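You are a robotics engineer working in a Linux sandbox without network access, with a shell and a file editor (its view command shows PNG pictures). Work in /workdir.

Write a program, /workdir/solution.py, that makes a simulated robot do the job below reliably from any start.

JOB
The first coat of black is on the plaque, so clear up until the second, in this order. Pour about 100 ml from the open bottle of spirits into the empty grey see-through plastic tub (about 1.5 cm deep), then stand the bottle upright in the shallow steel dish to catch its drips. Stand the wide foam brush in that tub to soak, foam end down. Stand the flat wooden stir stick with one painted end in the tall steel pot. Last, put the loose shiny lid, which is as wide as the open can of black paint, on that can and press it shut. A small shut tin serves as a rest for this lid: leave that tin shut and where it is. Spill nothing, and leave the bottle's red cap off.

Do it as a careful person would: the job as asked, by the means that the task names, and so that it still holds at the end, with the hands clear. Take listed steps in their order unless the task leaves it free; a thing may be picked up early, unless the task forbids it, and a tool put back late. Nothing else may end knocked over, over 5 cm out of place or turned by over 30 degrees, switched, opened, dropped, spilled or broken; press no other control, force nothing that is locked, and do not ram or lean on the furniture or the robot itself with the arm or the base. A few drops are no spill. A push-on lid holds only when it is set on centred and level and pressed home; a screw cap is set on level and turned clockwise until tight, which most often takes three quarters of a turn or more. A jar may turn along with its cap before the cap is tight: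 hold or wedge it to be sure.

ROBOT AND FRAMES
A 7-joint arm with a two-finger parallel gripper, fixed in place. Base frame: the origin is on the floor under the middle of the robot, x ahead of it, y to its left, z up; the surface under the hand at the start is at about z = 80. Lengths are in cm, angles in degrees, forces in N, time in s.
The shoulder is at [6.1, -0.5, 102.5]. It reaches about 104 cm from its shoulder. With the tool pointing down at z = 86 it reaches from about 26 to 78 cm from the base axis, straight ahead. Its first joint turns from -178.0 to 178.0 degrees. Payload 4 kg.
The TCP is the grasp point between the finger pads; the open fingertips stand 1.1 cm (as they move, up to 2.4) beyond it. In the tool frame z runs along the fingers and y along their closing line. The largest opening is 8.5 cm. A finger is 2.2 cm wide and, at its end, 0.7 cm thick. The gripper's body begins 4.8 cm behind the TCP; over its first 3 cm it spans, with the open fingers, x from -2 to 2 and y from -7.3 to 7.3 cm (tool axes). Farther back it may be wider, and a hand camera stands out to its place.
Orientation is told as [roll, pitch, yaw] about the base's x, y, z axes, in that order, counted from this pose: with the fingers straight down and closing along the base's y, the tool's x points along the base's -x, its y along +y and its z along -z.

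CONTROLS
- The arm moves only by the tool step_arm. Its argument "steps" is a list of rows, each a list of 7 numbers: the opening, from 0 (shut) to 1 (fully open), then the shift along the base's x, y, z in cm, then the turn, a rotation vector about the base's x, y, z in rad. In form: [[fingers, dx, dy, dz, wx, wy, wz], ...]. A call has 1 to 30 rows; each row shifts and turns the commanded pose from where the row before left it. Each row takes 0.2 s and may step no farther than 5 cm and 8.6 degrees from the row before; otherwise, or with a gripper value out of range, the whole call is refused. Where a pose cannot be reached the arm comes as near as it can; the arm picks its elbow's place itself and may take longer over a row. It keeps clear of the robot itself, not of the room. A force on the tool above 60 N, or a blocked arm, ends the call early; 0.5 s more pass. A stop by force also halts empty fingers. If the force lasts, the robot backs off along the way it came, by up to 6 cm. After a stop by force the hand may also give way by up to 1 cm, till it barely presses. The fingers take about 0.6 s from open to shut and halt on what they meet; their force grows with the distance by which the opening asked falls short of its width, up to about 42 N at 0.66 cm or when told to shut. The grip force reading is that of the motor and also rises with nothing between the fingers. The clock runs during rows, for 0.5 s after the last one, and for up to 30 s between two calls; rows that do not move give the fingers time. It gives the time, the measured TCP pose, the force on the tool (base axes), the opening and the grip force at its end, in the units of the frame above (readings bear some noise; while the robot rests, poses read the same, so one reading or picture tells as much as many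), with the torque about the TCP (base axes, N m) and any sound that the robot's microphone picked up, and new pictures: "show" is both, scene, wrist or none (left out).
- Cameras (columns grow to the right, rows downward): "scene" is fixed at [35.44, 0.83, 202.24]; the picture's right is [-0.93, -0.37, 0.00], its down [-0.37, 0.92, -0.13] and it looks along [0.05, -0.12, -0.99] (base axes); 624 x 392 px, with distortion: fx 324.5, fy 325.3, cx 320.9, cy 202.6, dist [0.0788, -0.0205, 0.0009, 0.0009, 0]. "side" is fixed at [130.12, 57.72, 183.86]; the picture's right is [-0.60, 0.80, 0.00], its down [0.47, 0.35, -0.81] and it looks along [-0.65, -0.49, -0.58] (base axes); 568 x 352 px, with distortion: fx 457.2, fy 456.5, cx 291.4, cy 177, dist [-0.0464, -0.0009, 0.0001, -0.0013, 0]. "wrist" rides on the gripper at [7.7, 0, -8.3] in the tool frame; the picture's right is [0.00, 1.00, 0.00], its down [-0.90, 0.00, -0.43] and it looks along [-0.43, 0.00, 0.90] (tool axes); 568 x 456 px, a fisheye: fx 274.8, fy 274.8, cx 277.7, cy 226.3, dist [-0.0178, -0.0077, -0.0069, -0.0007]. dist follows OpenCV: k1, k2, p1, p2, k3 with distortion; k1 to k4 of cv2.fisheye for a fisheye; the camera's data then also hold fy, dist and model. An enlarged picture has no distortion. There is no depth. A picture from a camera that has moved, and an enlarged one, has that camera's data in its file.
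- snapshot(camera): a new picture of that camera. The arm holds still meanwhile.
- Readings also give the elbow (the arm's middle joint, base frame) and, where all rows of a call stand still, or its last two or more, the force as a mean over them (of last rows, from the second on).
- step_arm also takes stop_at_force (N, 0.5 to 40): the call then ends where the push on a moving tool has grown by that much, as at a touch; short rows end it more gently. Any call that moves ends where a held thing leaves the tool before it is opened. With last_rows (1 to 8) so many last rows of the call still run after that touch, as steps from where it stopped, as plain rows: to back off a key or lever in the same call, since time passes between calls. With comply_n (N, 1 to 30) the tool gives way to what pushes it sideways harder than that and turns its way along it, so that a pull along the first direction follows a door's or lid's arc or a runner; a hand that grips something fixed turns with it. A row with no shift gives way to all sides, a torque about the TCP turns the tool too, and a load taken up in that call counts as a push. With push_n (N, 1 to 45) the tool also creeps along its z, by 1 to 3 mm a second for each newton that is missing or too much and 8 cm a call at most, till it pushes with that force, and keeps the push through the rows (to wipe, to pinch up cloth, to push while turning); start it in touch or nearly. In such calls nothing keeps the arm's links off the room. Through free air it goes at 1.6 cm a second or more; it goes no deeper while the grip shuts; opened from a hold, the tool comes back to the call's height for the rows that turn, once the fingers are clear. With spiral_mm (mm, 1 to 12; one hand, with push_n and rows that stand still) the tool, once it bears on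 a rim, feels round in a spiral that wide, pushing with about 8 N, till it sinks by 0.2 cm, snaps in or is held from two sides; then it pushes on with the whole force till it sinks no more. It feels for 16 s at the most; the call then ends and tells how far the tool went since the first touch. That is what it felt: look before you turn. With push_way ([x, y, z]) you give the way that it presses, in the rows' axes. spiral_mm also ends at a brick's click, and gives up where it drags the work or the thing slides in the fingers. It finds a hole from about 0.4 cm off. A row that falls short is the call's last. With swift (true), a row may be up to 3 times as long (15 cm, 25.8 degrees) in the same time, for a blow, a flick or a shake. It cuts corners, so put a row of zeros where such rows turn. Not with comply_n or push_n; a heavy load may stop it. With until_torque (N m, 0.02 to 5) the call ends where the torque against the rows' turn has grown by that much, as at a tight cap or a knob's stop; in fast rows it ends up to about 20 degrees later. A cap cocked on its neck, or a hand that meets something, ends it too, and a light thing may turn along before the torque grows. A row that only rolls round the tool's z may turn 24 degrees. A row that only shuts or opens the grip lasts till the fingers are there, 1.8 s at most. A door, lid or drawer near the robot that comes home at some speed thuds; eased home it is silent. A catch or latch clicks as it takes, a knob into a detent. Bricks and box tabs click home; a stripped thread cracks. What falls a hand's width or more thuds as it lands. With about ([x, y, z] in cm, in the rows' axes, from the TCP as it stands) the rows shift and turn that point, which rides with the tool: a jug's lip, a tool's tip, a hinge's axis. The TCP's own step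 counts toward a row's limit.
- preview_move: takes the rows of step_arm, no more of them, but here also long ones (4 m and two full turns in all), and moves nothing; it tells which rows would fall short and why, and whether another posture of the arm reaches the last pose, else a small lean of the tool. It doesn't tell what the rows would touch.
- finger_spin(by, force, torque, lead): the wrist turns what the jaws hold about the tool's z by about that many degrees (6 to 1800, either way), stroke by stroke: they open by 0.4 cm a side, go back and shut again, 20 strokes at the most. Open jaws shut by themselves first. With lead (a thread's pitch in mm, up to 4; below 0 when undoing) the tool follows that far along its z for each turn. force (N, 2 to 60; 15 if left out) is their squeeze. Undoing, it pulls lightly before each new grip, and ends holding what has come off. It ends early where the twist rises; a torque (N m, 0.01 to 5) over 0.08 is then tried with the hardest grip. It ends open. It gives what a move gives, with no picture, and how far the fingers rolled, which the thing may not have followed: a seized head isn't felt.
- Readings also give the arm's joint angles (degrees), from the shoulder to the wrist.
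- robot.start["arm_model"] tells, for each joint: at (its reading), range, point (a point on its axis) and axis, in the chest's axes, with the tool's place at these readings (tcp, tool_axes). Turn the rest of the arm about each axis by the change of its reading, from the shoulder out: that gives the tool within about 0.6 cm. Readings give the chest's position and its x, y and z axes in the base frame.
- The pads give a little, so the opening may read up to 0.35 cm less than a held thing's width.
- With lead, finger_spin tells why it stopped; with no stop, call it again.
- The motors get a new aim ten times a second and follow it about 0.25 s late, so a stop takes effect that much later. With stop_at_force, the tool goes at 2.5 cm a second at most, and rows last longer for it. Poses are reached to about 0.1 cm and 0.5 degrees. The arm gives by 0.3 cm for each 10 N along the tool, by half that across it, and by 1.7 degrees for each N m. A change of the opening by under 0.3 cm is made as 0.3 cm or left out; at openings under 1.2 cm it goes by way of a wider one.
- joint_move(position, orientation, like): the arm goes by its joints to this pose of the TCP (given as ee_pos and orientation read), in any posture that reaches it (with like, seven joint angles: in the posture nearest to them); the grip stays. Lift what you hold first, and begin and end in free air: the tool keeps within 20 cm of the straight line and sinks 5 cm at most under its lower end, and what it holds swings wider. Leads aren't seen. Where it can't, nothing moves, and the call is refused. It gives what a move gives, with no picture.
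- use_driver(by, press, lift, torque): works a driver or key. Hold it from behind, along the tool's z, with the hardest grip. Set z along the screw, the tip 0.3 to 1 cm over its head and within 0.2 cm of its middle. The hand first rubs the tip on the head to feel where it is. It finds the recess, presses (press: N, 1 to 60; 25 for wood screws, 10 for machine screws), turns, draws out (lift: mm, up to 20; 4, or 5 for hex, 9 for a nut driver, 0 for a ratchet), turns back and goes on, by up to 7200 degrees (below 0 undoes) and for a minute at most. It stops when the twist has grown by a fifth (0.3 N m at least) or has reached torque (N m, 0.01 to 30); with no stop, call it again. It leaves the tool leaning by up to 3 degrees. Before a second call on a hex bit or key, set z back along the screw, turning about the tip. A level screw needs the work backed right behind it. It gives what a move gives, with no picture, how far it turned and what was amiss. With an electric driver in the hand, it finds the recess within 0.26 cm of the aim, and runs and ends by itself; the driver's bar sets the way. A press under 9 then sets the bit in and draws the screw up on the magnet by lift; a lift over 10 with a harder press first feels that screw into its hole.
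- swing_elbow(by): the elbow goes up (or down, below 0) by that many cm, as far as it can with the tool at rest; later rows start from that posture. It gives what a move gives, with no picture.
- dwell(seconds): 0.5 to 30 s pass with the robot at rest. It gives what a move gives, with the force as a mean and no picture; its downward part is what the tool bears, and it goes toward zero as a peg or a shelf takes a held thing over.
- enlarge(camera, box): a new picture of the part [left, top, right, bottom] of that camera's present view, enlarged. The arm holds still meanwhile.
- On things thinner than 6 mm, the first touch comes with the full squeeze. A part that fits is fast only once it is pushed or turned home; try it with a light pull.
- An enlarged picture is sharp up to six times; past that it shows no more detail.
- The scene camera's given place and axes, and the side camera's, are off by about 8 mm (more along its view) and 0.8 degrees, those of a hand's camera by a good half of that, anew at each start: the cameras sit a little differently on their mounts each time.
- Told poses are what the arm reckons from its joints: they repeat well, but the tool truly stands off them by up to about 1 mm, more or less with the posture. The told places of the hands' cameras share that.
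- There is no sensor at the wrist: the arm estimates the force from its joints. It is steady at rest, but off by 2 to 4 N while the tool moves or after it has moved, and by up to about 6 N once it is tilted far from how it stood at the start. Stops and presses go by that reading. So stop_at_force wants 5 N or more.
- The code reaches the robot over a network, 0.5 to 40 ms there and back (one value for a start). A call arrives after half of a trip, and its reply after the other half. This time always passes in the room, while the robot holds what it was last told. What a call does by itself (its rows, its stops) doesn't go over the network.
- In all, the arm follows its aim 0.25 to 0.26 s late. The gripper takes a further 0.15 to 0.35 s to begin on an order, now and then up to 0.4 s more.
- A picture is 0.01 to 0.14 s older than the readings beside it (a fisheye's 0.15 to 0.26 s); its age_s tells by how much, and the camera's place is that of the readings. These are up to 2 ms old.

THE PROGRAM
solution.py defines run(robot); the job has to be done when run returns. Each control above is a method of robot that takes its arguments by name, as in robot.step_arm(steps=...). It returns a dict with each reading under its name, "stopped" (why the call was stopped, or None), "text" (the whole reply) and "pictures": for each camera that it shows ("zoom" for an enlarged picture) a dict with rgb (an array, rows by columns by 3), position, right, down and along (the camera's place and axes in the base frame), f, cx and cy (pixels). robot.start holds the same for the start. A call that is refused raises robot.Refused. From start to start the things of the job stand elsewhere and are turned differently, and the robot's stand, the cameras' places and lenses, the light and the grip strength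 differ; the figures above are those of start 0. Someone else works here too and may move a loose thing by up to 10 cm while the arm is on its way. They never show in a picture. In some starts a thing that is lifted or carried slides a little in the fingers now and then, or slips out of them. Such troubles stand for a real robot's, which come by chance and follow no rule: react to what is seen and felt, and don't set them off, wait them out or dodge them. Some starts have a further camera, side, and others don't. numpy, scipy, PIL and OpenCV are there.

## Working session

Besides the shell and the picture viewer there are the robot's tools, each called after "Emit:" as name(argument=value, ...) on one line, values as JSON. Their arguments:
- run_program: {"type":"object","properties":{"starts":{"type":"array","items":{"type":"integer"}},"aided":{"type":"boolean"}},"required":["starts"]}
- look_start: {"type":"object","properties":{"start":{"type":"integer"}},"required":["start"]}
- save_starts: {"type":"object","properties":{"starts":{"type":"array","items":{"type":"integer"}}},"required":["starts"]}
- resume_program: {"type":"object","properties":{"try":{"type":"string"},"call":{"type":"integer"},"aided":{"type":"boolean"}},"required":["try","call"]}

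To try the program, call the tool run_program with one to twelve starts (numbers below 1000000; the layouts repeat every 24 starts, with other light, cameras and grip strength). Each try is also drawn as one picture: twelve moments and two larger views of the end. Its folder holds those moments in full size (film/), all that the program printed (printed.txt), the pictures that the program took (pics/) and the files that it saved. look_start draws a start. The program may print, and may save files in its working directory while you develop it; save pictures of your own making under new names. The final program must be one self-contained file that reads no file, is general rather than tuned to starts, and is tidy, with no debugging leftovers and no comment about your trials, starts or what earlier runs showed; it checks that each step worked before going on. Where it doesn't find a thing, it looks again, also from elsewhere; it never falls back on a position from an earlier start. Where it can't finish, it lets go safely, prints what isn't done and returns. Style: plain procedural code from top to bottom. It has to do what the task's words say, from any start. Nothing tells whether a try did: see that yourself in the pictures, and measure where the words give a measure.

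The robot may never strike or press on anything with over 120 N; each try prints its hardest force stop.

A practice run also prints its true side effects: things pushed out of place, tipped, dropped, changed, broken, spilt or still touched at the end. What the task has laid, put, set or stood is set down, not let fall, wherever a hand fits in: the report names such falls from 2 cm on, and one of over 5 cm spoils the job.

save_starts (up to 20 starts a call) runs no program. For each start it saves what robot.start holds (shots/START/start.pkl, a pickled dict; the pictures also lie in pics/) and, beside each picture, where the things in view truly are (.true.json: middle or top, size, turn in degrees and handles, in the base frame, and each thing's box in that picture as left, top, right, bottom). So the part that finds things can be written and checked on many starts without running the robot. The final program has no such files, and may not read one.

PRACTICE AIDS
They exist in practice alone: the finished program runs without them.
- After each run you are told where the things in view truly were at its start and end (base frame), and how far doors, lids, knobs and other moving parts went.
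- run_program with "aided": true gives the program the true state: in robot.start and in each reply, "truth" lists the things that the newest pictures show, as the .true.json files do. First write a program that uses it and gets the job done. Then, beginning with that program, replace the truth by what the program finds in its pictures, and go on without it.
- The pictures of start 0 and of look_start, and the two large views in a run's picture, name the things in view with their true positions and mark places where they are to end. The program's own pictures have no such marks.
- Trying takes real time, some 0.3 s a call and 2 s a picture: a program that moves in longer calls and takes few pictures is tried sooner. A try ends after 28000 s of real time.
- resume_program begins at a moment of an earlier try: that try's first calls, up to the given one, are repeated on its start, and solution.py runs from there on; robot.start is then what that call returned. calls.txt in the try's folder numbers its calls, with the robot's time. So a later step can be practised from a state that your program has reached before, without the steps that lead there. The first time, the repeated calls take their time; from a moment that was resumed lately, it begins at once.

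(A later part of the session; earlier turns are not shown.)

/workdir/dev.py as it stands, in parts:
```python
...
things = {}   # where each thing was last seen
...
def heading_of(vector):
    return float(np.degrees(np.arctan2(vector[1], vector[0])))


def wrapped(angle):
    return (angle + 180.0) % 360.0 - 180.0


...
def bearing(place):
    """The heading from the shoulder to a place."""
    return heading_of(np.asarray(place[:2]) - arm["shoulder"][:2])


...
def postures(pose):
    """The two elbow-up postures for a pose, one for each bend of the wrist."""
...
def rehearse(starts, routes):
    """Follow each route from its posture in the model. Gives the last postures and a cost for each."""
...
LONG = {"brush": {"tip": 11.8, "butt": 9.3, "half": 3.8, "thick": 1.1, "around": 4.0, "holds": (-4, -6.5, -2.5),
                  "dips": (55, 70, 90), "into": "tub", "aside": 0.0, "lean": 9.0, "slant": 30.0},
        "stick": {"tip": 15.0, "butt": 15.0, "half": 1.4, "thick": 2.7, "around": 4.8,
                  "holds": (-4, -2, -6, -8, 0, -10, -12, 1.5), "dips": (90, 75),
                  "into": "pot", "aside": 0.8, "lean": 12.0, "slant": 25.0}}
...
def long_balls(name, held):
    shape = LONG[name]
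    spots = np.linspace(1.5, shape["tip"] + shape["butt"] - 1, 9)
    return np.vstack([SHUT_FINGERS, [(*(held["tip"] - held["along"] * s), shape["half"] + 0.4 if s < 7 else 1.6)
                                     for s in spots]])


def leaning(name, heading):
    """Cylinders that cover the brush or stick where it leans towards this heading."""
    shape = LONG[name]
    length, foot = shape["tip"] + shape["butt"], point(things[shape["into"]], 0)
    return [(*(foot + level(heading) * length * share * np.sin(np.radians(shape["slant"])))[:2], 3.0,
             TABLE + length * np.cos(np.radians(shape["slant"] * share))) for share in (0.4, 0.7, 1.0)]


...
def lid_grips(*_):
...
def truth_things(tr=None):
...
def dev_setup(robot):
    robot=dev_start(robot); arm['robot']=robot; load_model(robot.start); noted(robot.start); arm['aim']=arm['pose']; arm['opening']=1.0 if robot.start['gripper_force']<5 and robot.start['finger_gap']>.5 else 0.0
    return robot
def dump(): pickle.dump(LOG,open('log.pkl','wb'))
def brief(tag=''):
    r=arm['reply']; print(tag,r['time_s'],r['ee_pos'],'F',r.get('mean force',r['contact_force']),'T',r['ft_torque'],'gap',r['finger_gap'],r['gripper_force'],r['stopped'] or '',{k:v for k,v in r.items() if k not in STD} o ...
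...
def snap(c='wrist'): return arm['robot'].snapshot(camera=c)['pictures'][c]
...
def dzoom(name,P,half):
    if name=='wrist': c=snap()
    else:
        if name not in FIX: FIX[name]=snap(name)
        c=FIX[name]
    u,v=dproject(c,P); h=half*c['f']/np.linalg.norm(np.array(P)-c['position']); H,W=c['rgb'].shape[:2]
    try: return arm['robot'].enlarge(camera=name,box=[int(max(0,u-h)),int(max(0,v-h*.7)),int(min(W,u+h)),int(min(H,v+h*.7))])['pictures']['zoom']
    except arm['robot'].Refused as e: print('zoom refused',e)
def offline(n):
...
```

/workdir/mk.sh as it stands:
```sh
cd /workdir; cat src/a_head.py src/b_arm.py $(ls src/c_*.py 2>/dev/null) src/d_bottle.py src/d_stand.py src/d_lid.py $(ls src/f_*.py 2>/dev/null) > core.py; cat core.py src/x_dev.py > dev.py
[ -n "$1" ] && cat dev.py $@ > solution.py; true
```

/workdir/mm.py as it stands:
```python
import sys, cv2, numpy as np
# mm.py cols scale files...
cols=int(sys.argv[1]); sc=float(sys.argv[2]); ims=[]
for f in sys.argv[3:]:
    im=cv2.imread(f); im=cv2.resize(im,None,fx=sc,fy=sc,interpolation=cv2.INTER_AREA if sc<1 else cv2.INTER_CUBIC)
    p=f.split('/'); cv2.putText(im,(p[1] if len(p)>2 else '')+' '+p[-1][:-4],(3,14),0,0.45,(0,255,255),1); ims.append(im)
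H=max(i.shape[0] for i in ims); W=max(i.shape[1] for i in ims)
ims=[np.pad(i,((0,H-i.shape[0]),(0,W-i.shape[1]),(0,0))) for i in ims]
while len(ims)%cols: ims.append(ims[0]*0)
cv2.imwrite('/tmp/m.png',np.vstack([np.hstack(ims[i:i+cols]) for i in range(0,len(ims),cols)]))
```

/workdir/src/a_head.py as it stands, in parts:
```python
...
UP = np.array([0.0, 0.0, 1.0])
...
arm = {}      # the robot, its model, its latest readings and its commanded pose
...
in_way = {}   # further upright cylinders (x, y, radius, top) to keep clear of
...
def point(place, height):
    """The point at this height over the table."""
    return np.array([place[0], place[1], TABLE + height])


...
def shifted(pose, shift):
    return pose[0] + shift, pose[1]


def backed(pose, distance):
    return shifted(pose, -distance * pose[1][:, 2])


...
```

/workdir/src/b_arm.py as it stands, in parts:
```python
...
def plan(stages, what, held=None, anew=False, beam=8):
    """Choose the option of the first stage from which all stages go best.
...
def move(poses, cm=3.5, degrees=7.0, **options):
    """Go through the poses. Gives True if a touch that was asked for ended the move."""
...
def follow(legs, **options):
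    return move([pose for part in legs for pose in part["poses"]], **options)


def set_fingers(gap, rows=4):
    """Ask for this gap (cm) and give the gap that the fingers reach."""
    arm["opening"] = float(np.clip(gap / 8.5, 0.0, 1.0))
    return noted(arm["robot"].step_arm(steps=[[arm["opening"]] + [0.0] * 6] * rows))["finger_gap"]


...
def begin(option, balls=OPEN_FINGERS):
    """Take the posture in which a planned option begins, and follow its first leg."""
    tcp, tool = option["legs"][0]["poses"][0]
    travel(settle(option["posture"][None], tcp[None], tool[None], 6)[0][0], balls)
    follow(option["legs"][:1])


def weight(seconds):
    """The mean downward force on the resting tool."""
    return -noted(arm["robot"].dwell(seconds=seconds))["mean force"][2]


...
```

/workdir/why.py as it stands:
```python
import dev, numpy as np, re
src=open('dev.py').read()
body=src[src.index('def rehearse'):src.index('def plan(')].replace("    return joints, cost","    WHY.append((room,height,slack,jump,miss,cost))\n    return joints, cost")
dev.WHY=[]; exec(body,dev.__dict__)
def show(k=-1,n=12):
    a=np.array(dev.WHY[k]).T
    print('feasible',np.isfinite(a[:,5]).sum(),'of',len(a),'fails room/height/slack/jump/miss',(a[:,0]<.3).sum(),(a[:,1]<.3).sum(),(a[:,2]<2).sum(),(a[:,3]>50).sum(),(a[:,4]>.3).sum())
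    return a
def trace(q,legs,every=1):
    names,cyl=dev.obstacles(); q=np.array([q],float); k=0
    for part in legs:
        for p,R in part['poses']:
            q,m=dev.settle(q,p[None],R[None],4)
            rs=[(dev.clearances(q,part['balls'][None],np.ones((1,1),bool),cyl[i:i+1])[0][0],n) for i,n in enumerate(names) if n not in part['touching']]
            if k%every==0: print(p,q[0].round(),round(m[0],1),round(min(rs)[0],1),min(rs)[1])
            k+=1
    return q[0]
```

```bash
cd /workdir; python3 - <<'E'
from why import *
from dev import *
np.set_printoptions(suppress=True,precision=1,linewidth=160)
for n in (11,18):
    offline(n); things['bottle']=things['dish']; print(things,in_way)
    opts=lid_grips(); 
    tr=[(o,j) for o in opts for j in postures(o['legs'][0]['poses'][0])]
    dev.WHY.clear(); dev.rehearse([t[1] for t in tr],[t[0]['legs'] for t in tr]); a=show()
    for (o,j),r in zip(tr,a):
        if r[2]>-5 and r[4]<.3 and r[0]>-1.5: print(round(wrapped(heading_of(o['hold'][1][:,2])-bearing(things['lid']))),j.round(),r)
E
```

```text
{'bottle': array([42.5,  5.6]), 'tub': array([ 50. , -34.1]), 'dish': array([42.5,  5.6]), 'brush': {'middle': array([ 28.1, -44.4]), 'heading': -169.0}, 'stick': {'middle': array([ 45.3, -19.8]), 'heading': -135.0}, 'pot': array([  4., -31.]), 'can': array([ 57.9, -60.3]), 'lid': array([ 23.3, -30.4]), 'tin': array([ 23.3, -30.4])} {}
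feasible 4 of 136 fails room/height/slack/jump/miss 92 8 96 0 32
-95 [-13.  63.   0.  80.  45. 119. -65.] [-0.1  1.6 -1.5  3.9  0.   inf]
-95 [ -13.   63.    0.   80. -135. -119.  115.] [-0.1  1.6 -1.5  3.9  0.   inf]
-95 [-13.  63.   0.  80.  45. 119. 115.] [ 2.7  1.6 -1.5  3.9  0.   inf]
-95 [ -13.   63.    0.   80. -135. -119.  -65.] [ 2.7  1.6 -1.5  3.9  0.   inf]
-85 [ -8.  59.   0.  91.  46. 112. -69.] [2.7 1.6 5.4 3.9 0.  5.4]
-85 [  -8.   59.    0.   91. -134. -112.  111.] [2.7 1.6 5.4 3.9 0.  5.4]
-85 [ -8.  59.   0.  91.  46. 112. 111.] [2.7 1.6 5.4 3.9 0.  5.4]
-85 [  -8.   59.    0.   91. -134. -112.  -69.] [2.7 1.6 5.4 3.9 0.  5.4]
-75 [ -2.  56.   0. 102.  48. 105. -74.] [-0.   1.6 12.   4.1  0.   inf]
-75 [  -2.   56.    0.  102. -132. -105.  106.] [-0.1  1.6 12.   4.1  0.   inf]
-75 [ -2.  56.   0. 102.  48. 105. 106.] [-0.   1.6 11.9  4.1  0.   inf]
-75 [  -2.   56.    0.  102. -132. -105.  -74.] [-0.1  1.6 12.   4.1  0.   inf]
-35 [  27.   55.    0.  145.   59.   79. -107.] [-1.   1.5 -2.4  9.   0.   inf]
-35 [  27.   55.    0.  145. -121.  -79.   73.] [-1.   1.5 -2.6  9.   0.   inf]
-35 [ 27.  55.   0. 145.  59.  79.  73.] [-1.   1.5 -2.4  9.   0.   inf]
-35 [  27.   55.    0.  145. -121.  -79. -107.] [-1.   1.5 -2.6  9.   0.   inf]
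35 [-148.   55.    0.  145.  -59.   79.  -73.] [ 0.9  1.5 -2.1  8.9  0.   inf]
35 [-148.   55.    0.  145.  121.  -79.  107.] [ 0.9  1.5 -1.9  8.9  0.   inf]
85 [-113.   59.    0.   91.  -46.  112.   69.] [-0.5  1.6  5.3  6.3  0.   inf]
85 [-113.   59.    0.   91.  134. -112. -111.] [-0.5  1.6  5.3  6.3  0.   inf]
95 [-107.   63.    0.   80.  -45.  119.   65.] [ 2.5  1.6 -1.6  3.8  0.   inf]
95 [-107.   63.    0.   80.  135. -119. -115.] [ 2.5  1.6 -1.6  3.8  0.   inf]
{'bottle': array([26.6, 13.1]), 'tub': array([55. ,  1.8]), 'dish': array([26.6, 13.1]), 'brush': {'middle': array([ 53.7, -24.9]), 'heading': -114.0}, 'stick': {'middle': array([46., 13.]), 'heading': -90.0}, 'pot': array([ 25.4, -27. ]), 'can': array([ 72.3, -10.6]), 'lid': array([ 38., -10.]), 'tin': array([ 38., -10.])} {}
feasible 6 of 136 fails room/height/slack/jump/miss 94 8 96 4 24
-95 [ 31.  62.   0.  82.  43. 118. 113.] [ 0.6  1.6 -0.8  3.8  0.   inf]
-95 [  31.   62.    0.   82. -137. -118.  -67.] [ 0.6  1.6 -0.7  3.8  0.   inf]
-85 [ 37.  59.   0.  93.  45. 111. -70.] [-1.1  1.6  5.9  6.3  0.   inf]
-85 [  37.   59.    0.   93. -135. -111.  110.] [-1.1  1.6  5.9  6.3  0.   inf]
-85 [ 37.  59.   0.  93.  45. 111. 110.] [1.4 1.6 5.9 6.3 0.  7. ]
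-85 [  37.   59.    0.   93. -135. -111.  -70.] [1.4 1.6 5.9 6.3 0.  7. ]
-75 [ 43.  56.   0. 103.  47. 105. -75.] [ 1.6  1.6 12.3  4.2  0.   4.5]
-75 [  43.   56.    0.  103. -133. -105.  105.] [ 1.6  1.6 12.4  4.2  0.   4.5]
-65 [ 49.  54.   0. 114.  49.  99. -80.] [-0.8  1.6 18.6  4.6  0.   inf]
-65 [  49.   54.    0.  114. -131.  -99.  100.] [-0.8  1.6 18.6  4.6  0.   inf]
35 [-108.   55.    0.  145.  -56.   78.  -73.] [ 2.7  1.5 -2.8  8.9  0.   inf]
35 [-108.   55.    0.  145.  124.  -78.  107.] [ 2.7  1.5 -2.6  8.9  0.   inf]
45 [-99.  53.   0. 134. -53.  86. -84.] [ 1.   1.6 12.   6.6  0.   6. ]
45 [-99.  53.   0. 134. 127. -86.  96.] [ 1.   1.6 12.2  6.6  0.   6. ]
95 [-65.  62.   0.  82. -43. 118.  67.] [ 0.5  1.6 -0.8  3.8  0.   inf]
95 [ -65.   62.    0.   82.  137. -118. -113.] [ 0.5  1.6 -0.9  3.8  0.   inf]
```

```bash
cd /workdir; cat > src/e5.py <<'E'
def run(robot):
    robot=dev_setup(robot); snap('scene'); snap('side'); truth_things()
    print(things)
    for name in ('brush','stick'):
        sh=LONG[name]; full={'brush':'wide foam brush','stick':'stir stick'}[name]
        o=plan([partial(long_grips,name)],'x',anew=True); begin(o); set_fingers(sh['around']); snap()
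        move([shifted(o['hold'],1.0*UP)],cm=2.5)
        print(o['hold'][0]); move([shifted(o['hold'],-.5*UP)],cm=.15,stop_at_force=5); brief('touch'); print(weight(.5))
        move([o['hold']]); print(weight(.5),set_fingers(0),weight(.5)); snap()
        move([shifted(o['ready'],4*UP)],cm=2.5); snap(); print(TR[full]); held=o['held']; print(held)
        o=plan([partial(long_stands,name),ways_up],'x',held=held,anew=True); begin(o,long_balls(name,held)); snap(); print(TR[full]); brief('above')
        t=point(things[sh['into']],8)
        dzoom('side',t,18)
        move([shifted(o['stood'],1.0*UP)],cm=2); print(o['stood'][0])
        move([shifted(o['stood'],-.5*UP)],cm=.2,stop_at_force=5); brief('touch'); dzoom('side',t,18); print(TR[full])
        set_fingers(sh['around']+1); move([backed(arm['aim'],7)],cm=2); follow(plan([ways_up],'x')['legs']); dzoom('side',t,18); print(TR[full])
        in_way[name]=leaning(name,o['heading'])
    L='black enamel can lid'
    o=plan([lid_grips,lid_sets],'x',anew=True); set_fingers(2.6); begin(o); dzoom('wrist',point(things['lid'],8),9)
    move([o['hold']],cm=1); snap(); print(set_fingers(0)); brief('lid'); dzoom('wrist',point(things['lid'],8),9); print(TR[L])
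    move([shifted(o['hold'],6*UP)],cm=1); snap(); print(TR[L]); brief('lifted')
    o=plan([lid_sets],'x',held=o['held']); follow(o['legs'][:1]); snap(); print(TR[L]); brief('above'); dzoom('side',point(things['can'],11),12)
    dump()
E
sh mk.sh src/e5.py
```

```text
(no output)
```

Emit:
resume_program(try="007_start24", call=156, aided=true)

```text
start 24: the program crashed; ended at 247 s after 44 calls; force stops 0; side effects: none; picture: runs/008_start24/film.png
truly, at the start (base frame, cm): spirits bottle middle [59.1, 28.1, 92.1], turned -37.0 degrees; rinsing tub middle [55.2, 4.0, 84.7], turned 128.0 degrees; dish top [30.5, 14.7, 80.4], turned -19.0 degrees; wide foam brush middle [61.3, -28.2, 80.8], turned -114.0 degrees; stir stick middle [46.0, -2.0, 80.2], turned -90.0 degrees; brush pot middle [27.5, -49.2, 85.2], turned -129.0 degrees; black enamel can middle [80.4, -13.8, 85.4], turned -111.0 degrees; black enamel can lid middle [38.0, -25.0, 87.9], turned -90.0 degrees; small enamel tin middle [38.0, -25.0, 83.5], turned -90.0 degrees; wide foam brush head middle [57.9, -35.8, 81.1]
truly, at the end (base frame, cm): spirits bottle middle [30.6, 14.7, 92.5], turned -66.0 degrees; rinsing tub middle [55.2, 4.0, 84.7], turned 128.0 degrees; dish top [30.5, 14.7, 80.4], turned -19.0 degrees; wide foam brush middle [57.2, 7.8, 90.0], turned -118.0 degrees; stir stick middle [46.3, -2.2, 80.2], turned -87.0 degrees; brush pot middle [27.5, -49.2, 85.2], turned -129.0 degrees; black enamel can middle [80.4, -13.8, 85.4], turned -111.0 degrees; wide foam brush head middle [54.8, 3.2, 83.4]; black enamel can lid middle [38.0, -25.0, 87.9], turned -90.0 degrees; small enamel tin middle [38.0, -25.0, 83.5], turned -90.0 degrees; steel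 parts dish middle [30.5, 14.7, 82.0], turned -19.0 degrees; lid middle [50.0, 30.0, 81.1], turned -90.0 degrees; dust rag middle [80.2, 23.3, 80.3], its own corners [[65.9, 36.0, 80.3], [67.3, 10.0, 80.4], [93.6, 11.2, 80.3], [92.1, 37.1, 80.4]], 100% lying open
truly, parts that move: turntable tray turns from 0 (shut) to 360 (open) degrees: -0 at the start, -0 to -0 on the way, -0 at the end
Traceback (most recent call last):
  File "solution.py", line 651, in run
    move([shifted(o['ready'],4*UP)],cm=2.5); snap(); print(TR[full]); held=o['held']; print(held)
    ~~~~^^^^^^^^^^^^^^^^^^^^^^^^^^^^^^^^^^^
  File "solution.py", line 310, in move
    raise Trouble(f"a move ended early ({reply['stopped'] or 'out of reach'})")
<run_path>.Trouble: a move ended early (stopped in row 5: the held thing left the tool; the commanded pose is now the measured one)
```

```bash
cd /workdir; d=$(ls -d runs/* | tail -1); cat $d/out.txt | cut -c1-190 | tail -n +2; ls $d/pics/*.png | xargs -n1 basename | sed 's/.png//' | tr '\n' ' '; tail -1 $d/calls.txt
```

```text
[ 63.12 -24.11  82.72]
touch 204.9 [63.13, -24.1, 82.47] F [-1.1, 1.7, 2.0] T [0.04, -0.15, 0.36] gap 4.08 0.2 stopped in row 11: the force on the tool changed by as much as was asked; the commanded pose now lies 
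-1.48
-0.77 1.08 0.26
{'name': 'wide foam brush', 'centre': [61.3, -28.1, 94.8], 'size': [18.5, 6.0, 1.1], 'yaw': -114.0, 'tilt': 2, 'foot_top_z': [94.0, 95.6]}
{'tip': array([12.06,  0.  , 11.15]), 'along': array([ 0.82, -0.  ,  0.57])}
{'name': 'wide foam brush', 'centre': [56.0, 5.4, 105.0], 'size': [18.5, 6.0, 1.1], 'yaw': -121.0, 'tilt': 83, 'foot_top_z': [95.8, 114.3]}
above 220.1 [55.29, 4.3, 109.75] F [0.1, 0.3, -1.2] T [0.19, 0.1, 0.14] gap 1.08 20.7  
[55.38  4.31 96.72]
touch 224.3 [55.36, 4.33, 96.29] F [0.0, 0.5, 2.5] T [0.09, 0.09, 0.21] gap 1.08 21.5  
{'name': 'wide foam brush', 'centre': [56.0, 5.5, 91.6], 'size': [18.5, 6.0, 1.1], 'yaw': -121.0, 'tilt': 83, 'foot_top_z': [82.3, 100.8]}
{'name': 'wide foam brush', 'centre': [57.2, 7.8, 90.0], 'size': [18.5, 6.0, 1.1], 'yaw': -118.0, 'tilt': 53, 'foot_top_z': [82.3, 97.7]}
[46.   -3.5  82.47]
touch 239.7 [45.97, -3.49, 82.14] F [-0.6, 0.9, 0.7] T [-0.01, 0.11, 0.16] gap 4.72 0.8 stopped in row 11: the force on the tool changed by as much as was asked; the commanded pose now lies 
-1.21
1.53 2.68 1.54
184_zoom 185_scene 186_side 192_wrist 200_wrist 203_wrist 208_wrist 209_side 210_zoom 214_zoom 218_zoom 222_wrist 231_wrist 200 246.7 s step_arm
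```

```bash
cd /workdir; d=runs/008_start24; tail -9 $d/spy.txt | cut -c1-230; python3 mm.py 4 0.75 $d/pics/{192,203,208,231}_wrist.png $d/pics/{210,214,218}_zoom.png $d/pics/222_wrist.png
```

```text
34 step_arm t=235.4 p=[45.98, -3.51, 92.45] o=[0.0, 0.0, 89.9] F=[-0.58, 0.4, 0.64] gap=4.96 g=0.0 q=[-4, 20, 2, 106, -1, 54, -84]  
36 step_arm t=236.8 p=[45.97, -3.48, 83.48] o=[0.1, 0.0, 89.9] F=[-0.1, -0.1, 0.1] gap=4.96 g=0.1 q=[-4, 29, 2, 112, -2, 38, -83]  
37 step_arm t=239.7 p=[45.97, -3.49, 82.14] o=[0.0, 0.0, 89.9] F=[-0.6, 0.9, 0.7] gap=4.72 g=0.8 q=[-4, 31, 2, 113, -2, 36, -83] stopped in row 11: the force on the tool changed by as much as was asked; the commanded pose now lies
38 dwell t=240.7 p=[45.99, -3.49, 82.14] o=[0.0, 0.0, 89.9] F=[-0.84, 0.97, 1.21] gap=4.68 g=0.1 q=[-4, 31, 2, 113, -2, 36, -83]  
39 step_arm t=241.6 p=[45.98, -3.48, 82.45] o=[0.0, 0.0, 89.9] F=[-0.5, 1.3, -1.5] gap=4.68 g=0.1 q=[-4, 31, 2, 113, -2, 36, -83]  
40 dwell t=242.7 p=[45.98, -3.48, 82.44] o=[0.0, 0.0, 89.9] F=[-0.35, 1.25, -1.53] gap=4.68 g=0.0 q=[-4, 31, 2, 113, -2, 36, -83]  
41 step_arm t=244.4 p=[45.98, -3.48, 82.44] o=[0.0, 0.0, 89.9] F=[-0.37, 1.25, -1.53] gap=2.68 g=21.4 q=[-4, 31, 2, 113, -2, 36, -83]  
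42 dwell t=245.4 p=[45.98, -3.48, 82.44] o=[0.0, 0.0, 89.9] F=[-0.37, 1.24, -1.54] gap=2.68 g=21.0 q=[-4, 31, 2, 113, -2, 36, -83]  
44 step_arm t=246.7 p=[46.0, -3.54, 91.83] o=[-0.3, 0.1, 89.9] F=[-0.9, 0.5, -1.5] gap=0.0 g=16.2 q=[-3, 21, 3, 106, -1, 52, -84] stopped in row 5: the held thing left the tool; the commanded pose is now the measured one {'stopped
```

View /tmp/m.png

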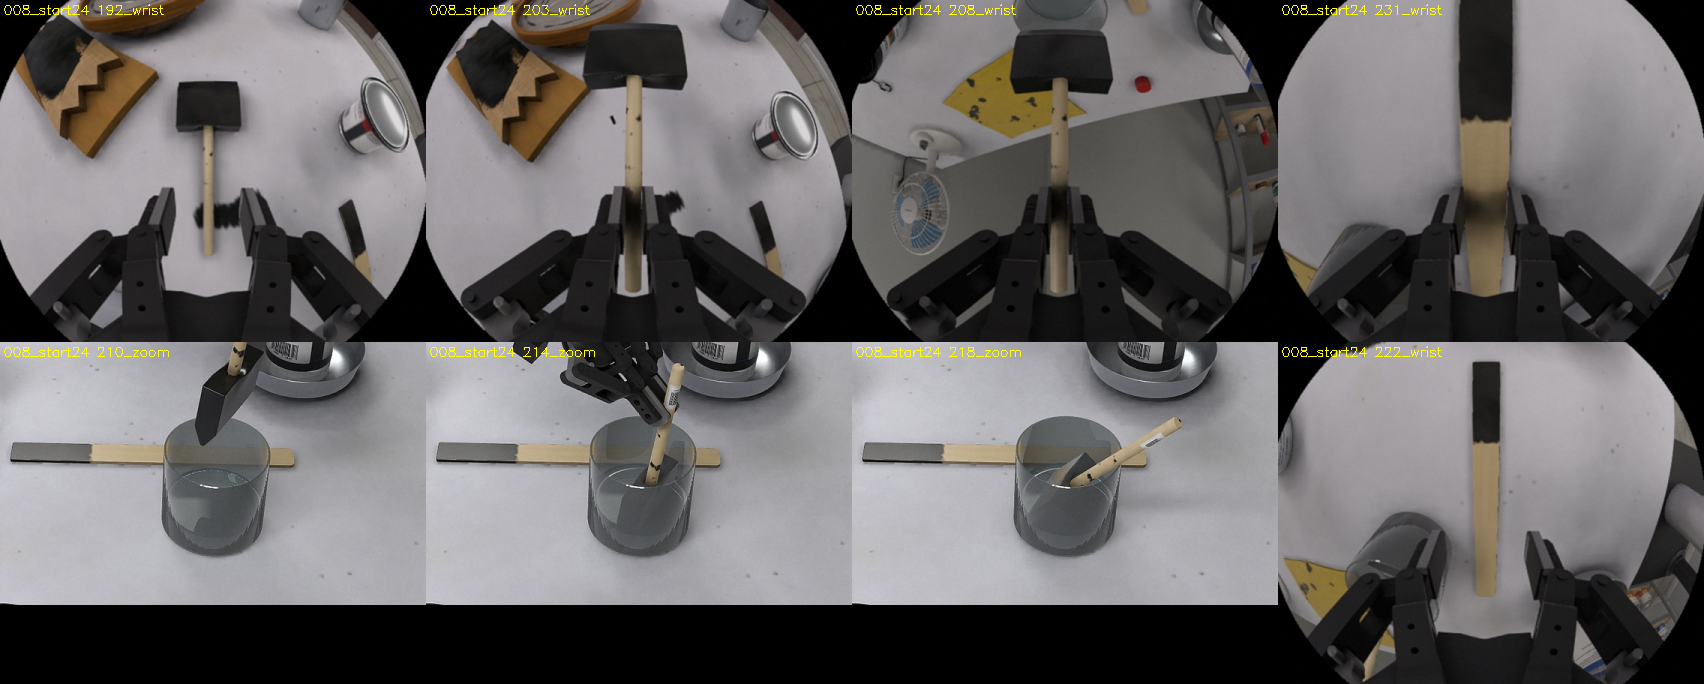

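```bash
cd /workdir && ls && cat mk.sh && wc -l src/*
```

```text
core.py
dev.py
dump.py
dump2.py
mk.sh
mm.py
mont.py
pics
runs
shots
solution.py
src
start0
t_plan.py
why.py
cd /workdir; cat src/a_head.py src/b_arm.py $(ls src/c_*.py 2>/dev/null) src/d_bottle.py src/d_stand.py src/d_lid.py $(ls src/f_*.py 2>/dev/null) > core.py; cat core.py src/x_dev.py > dev.py
[ -n "$1" ] && cat dev.py $@ > solution.py; true
  117 src/a_head.py
  255 src/b_arm.py
   61 src/d_bottle.py
   44 src/d_lid.py
   83 src/d_stand.py
   19 src/e1.py
   29 src/e2.py
   14 src/e3.py
   33 src/e4.py
   23 src/e5.py
   96 src/x_base.py
   81 src/x_dev.py
  855 total
```

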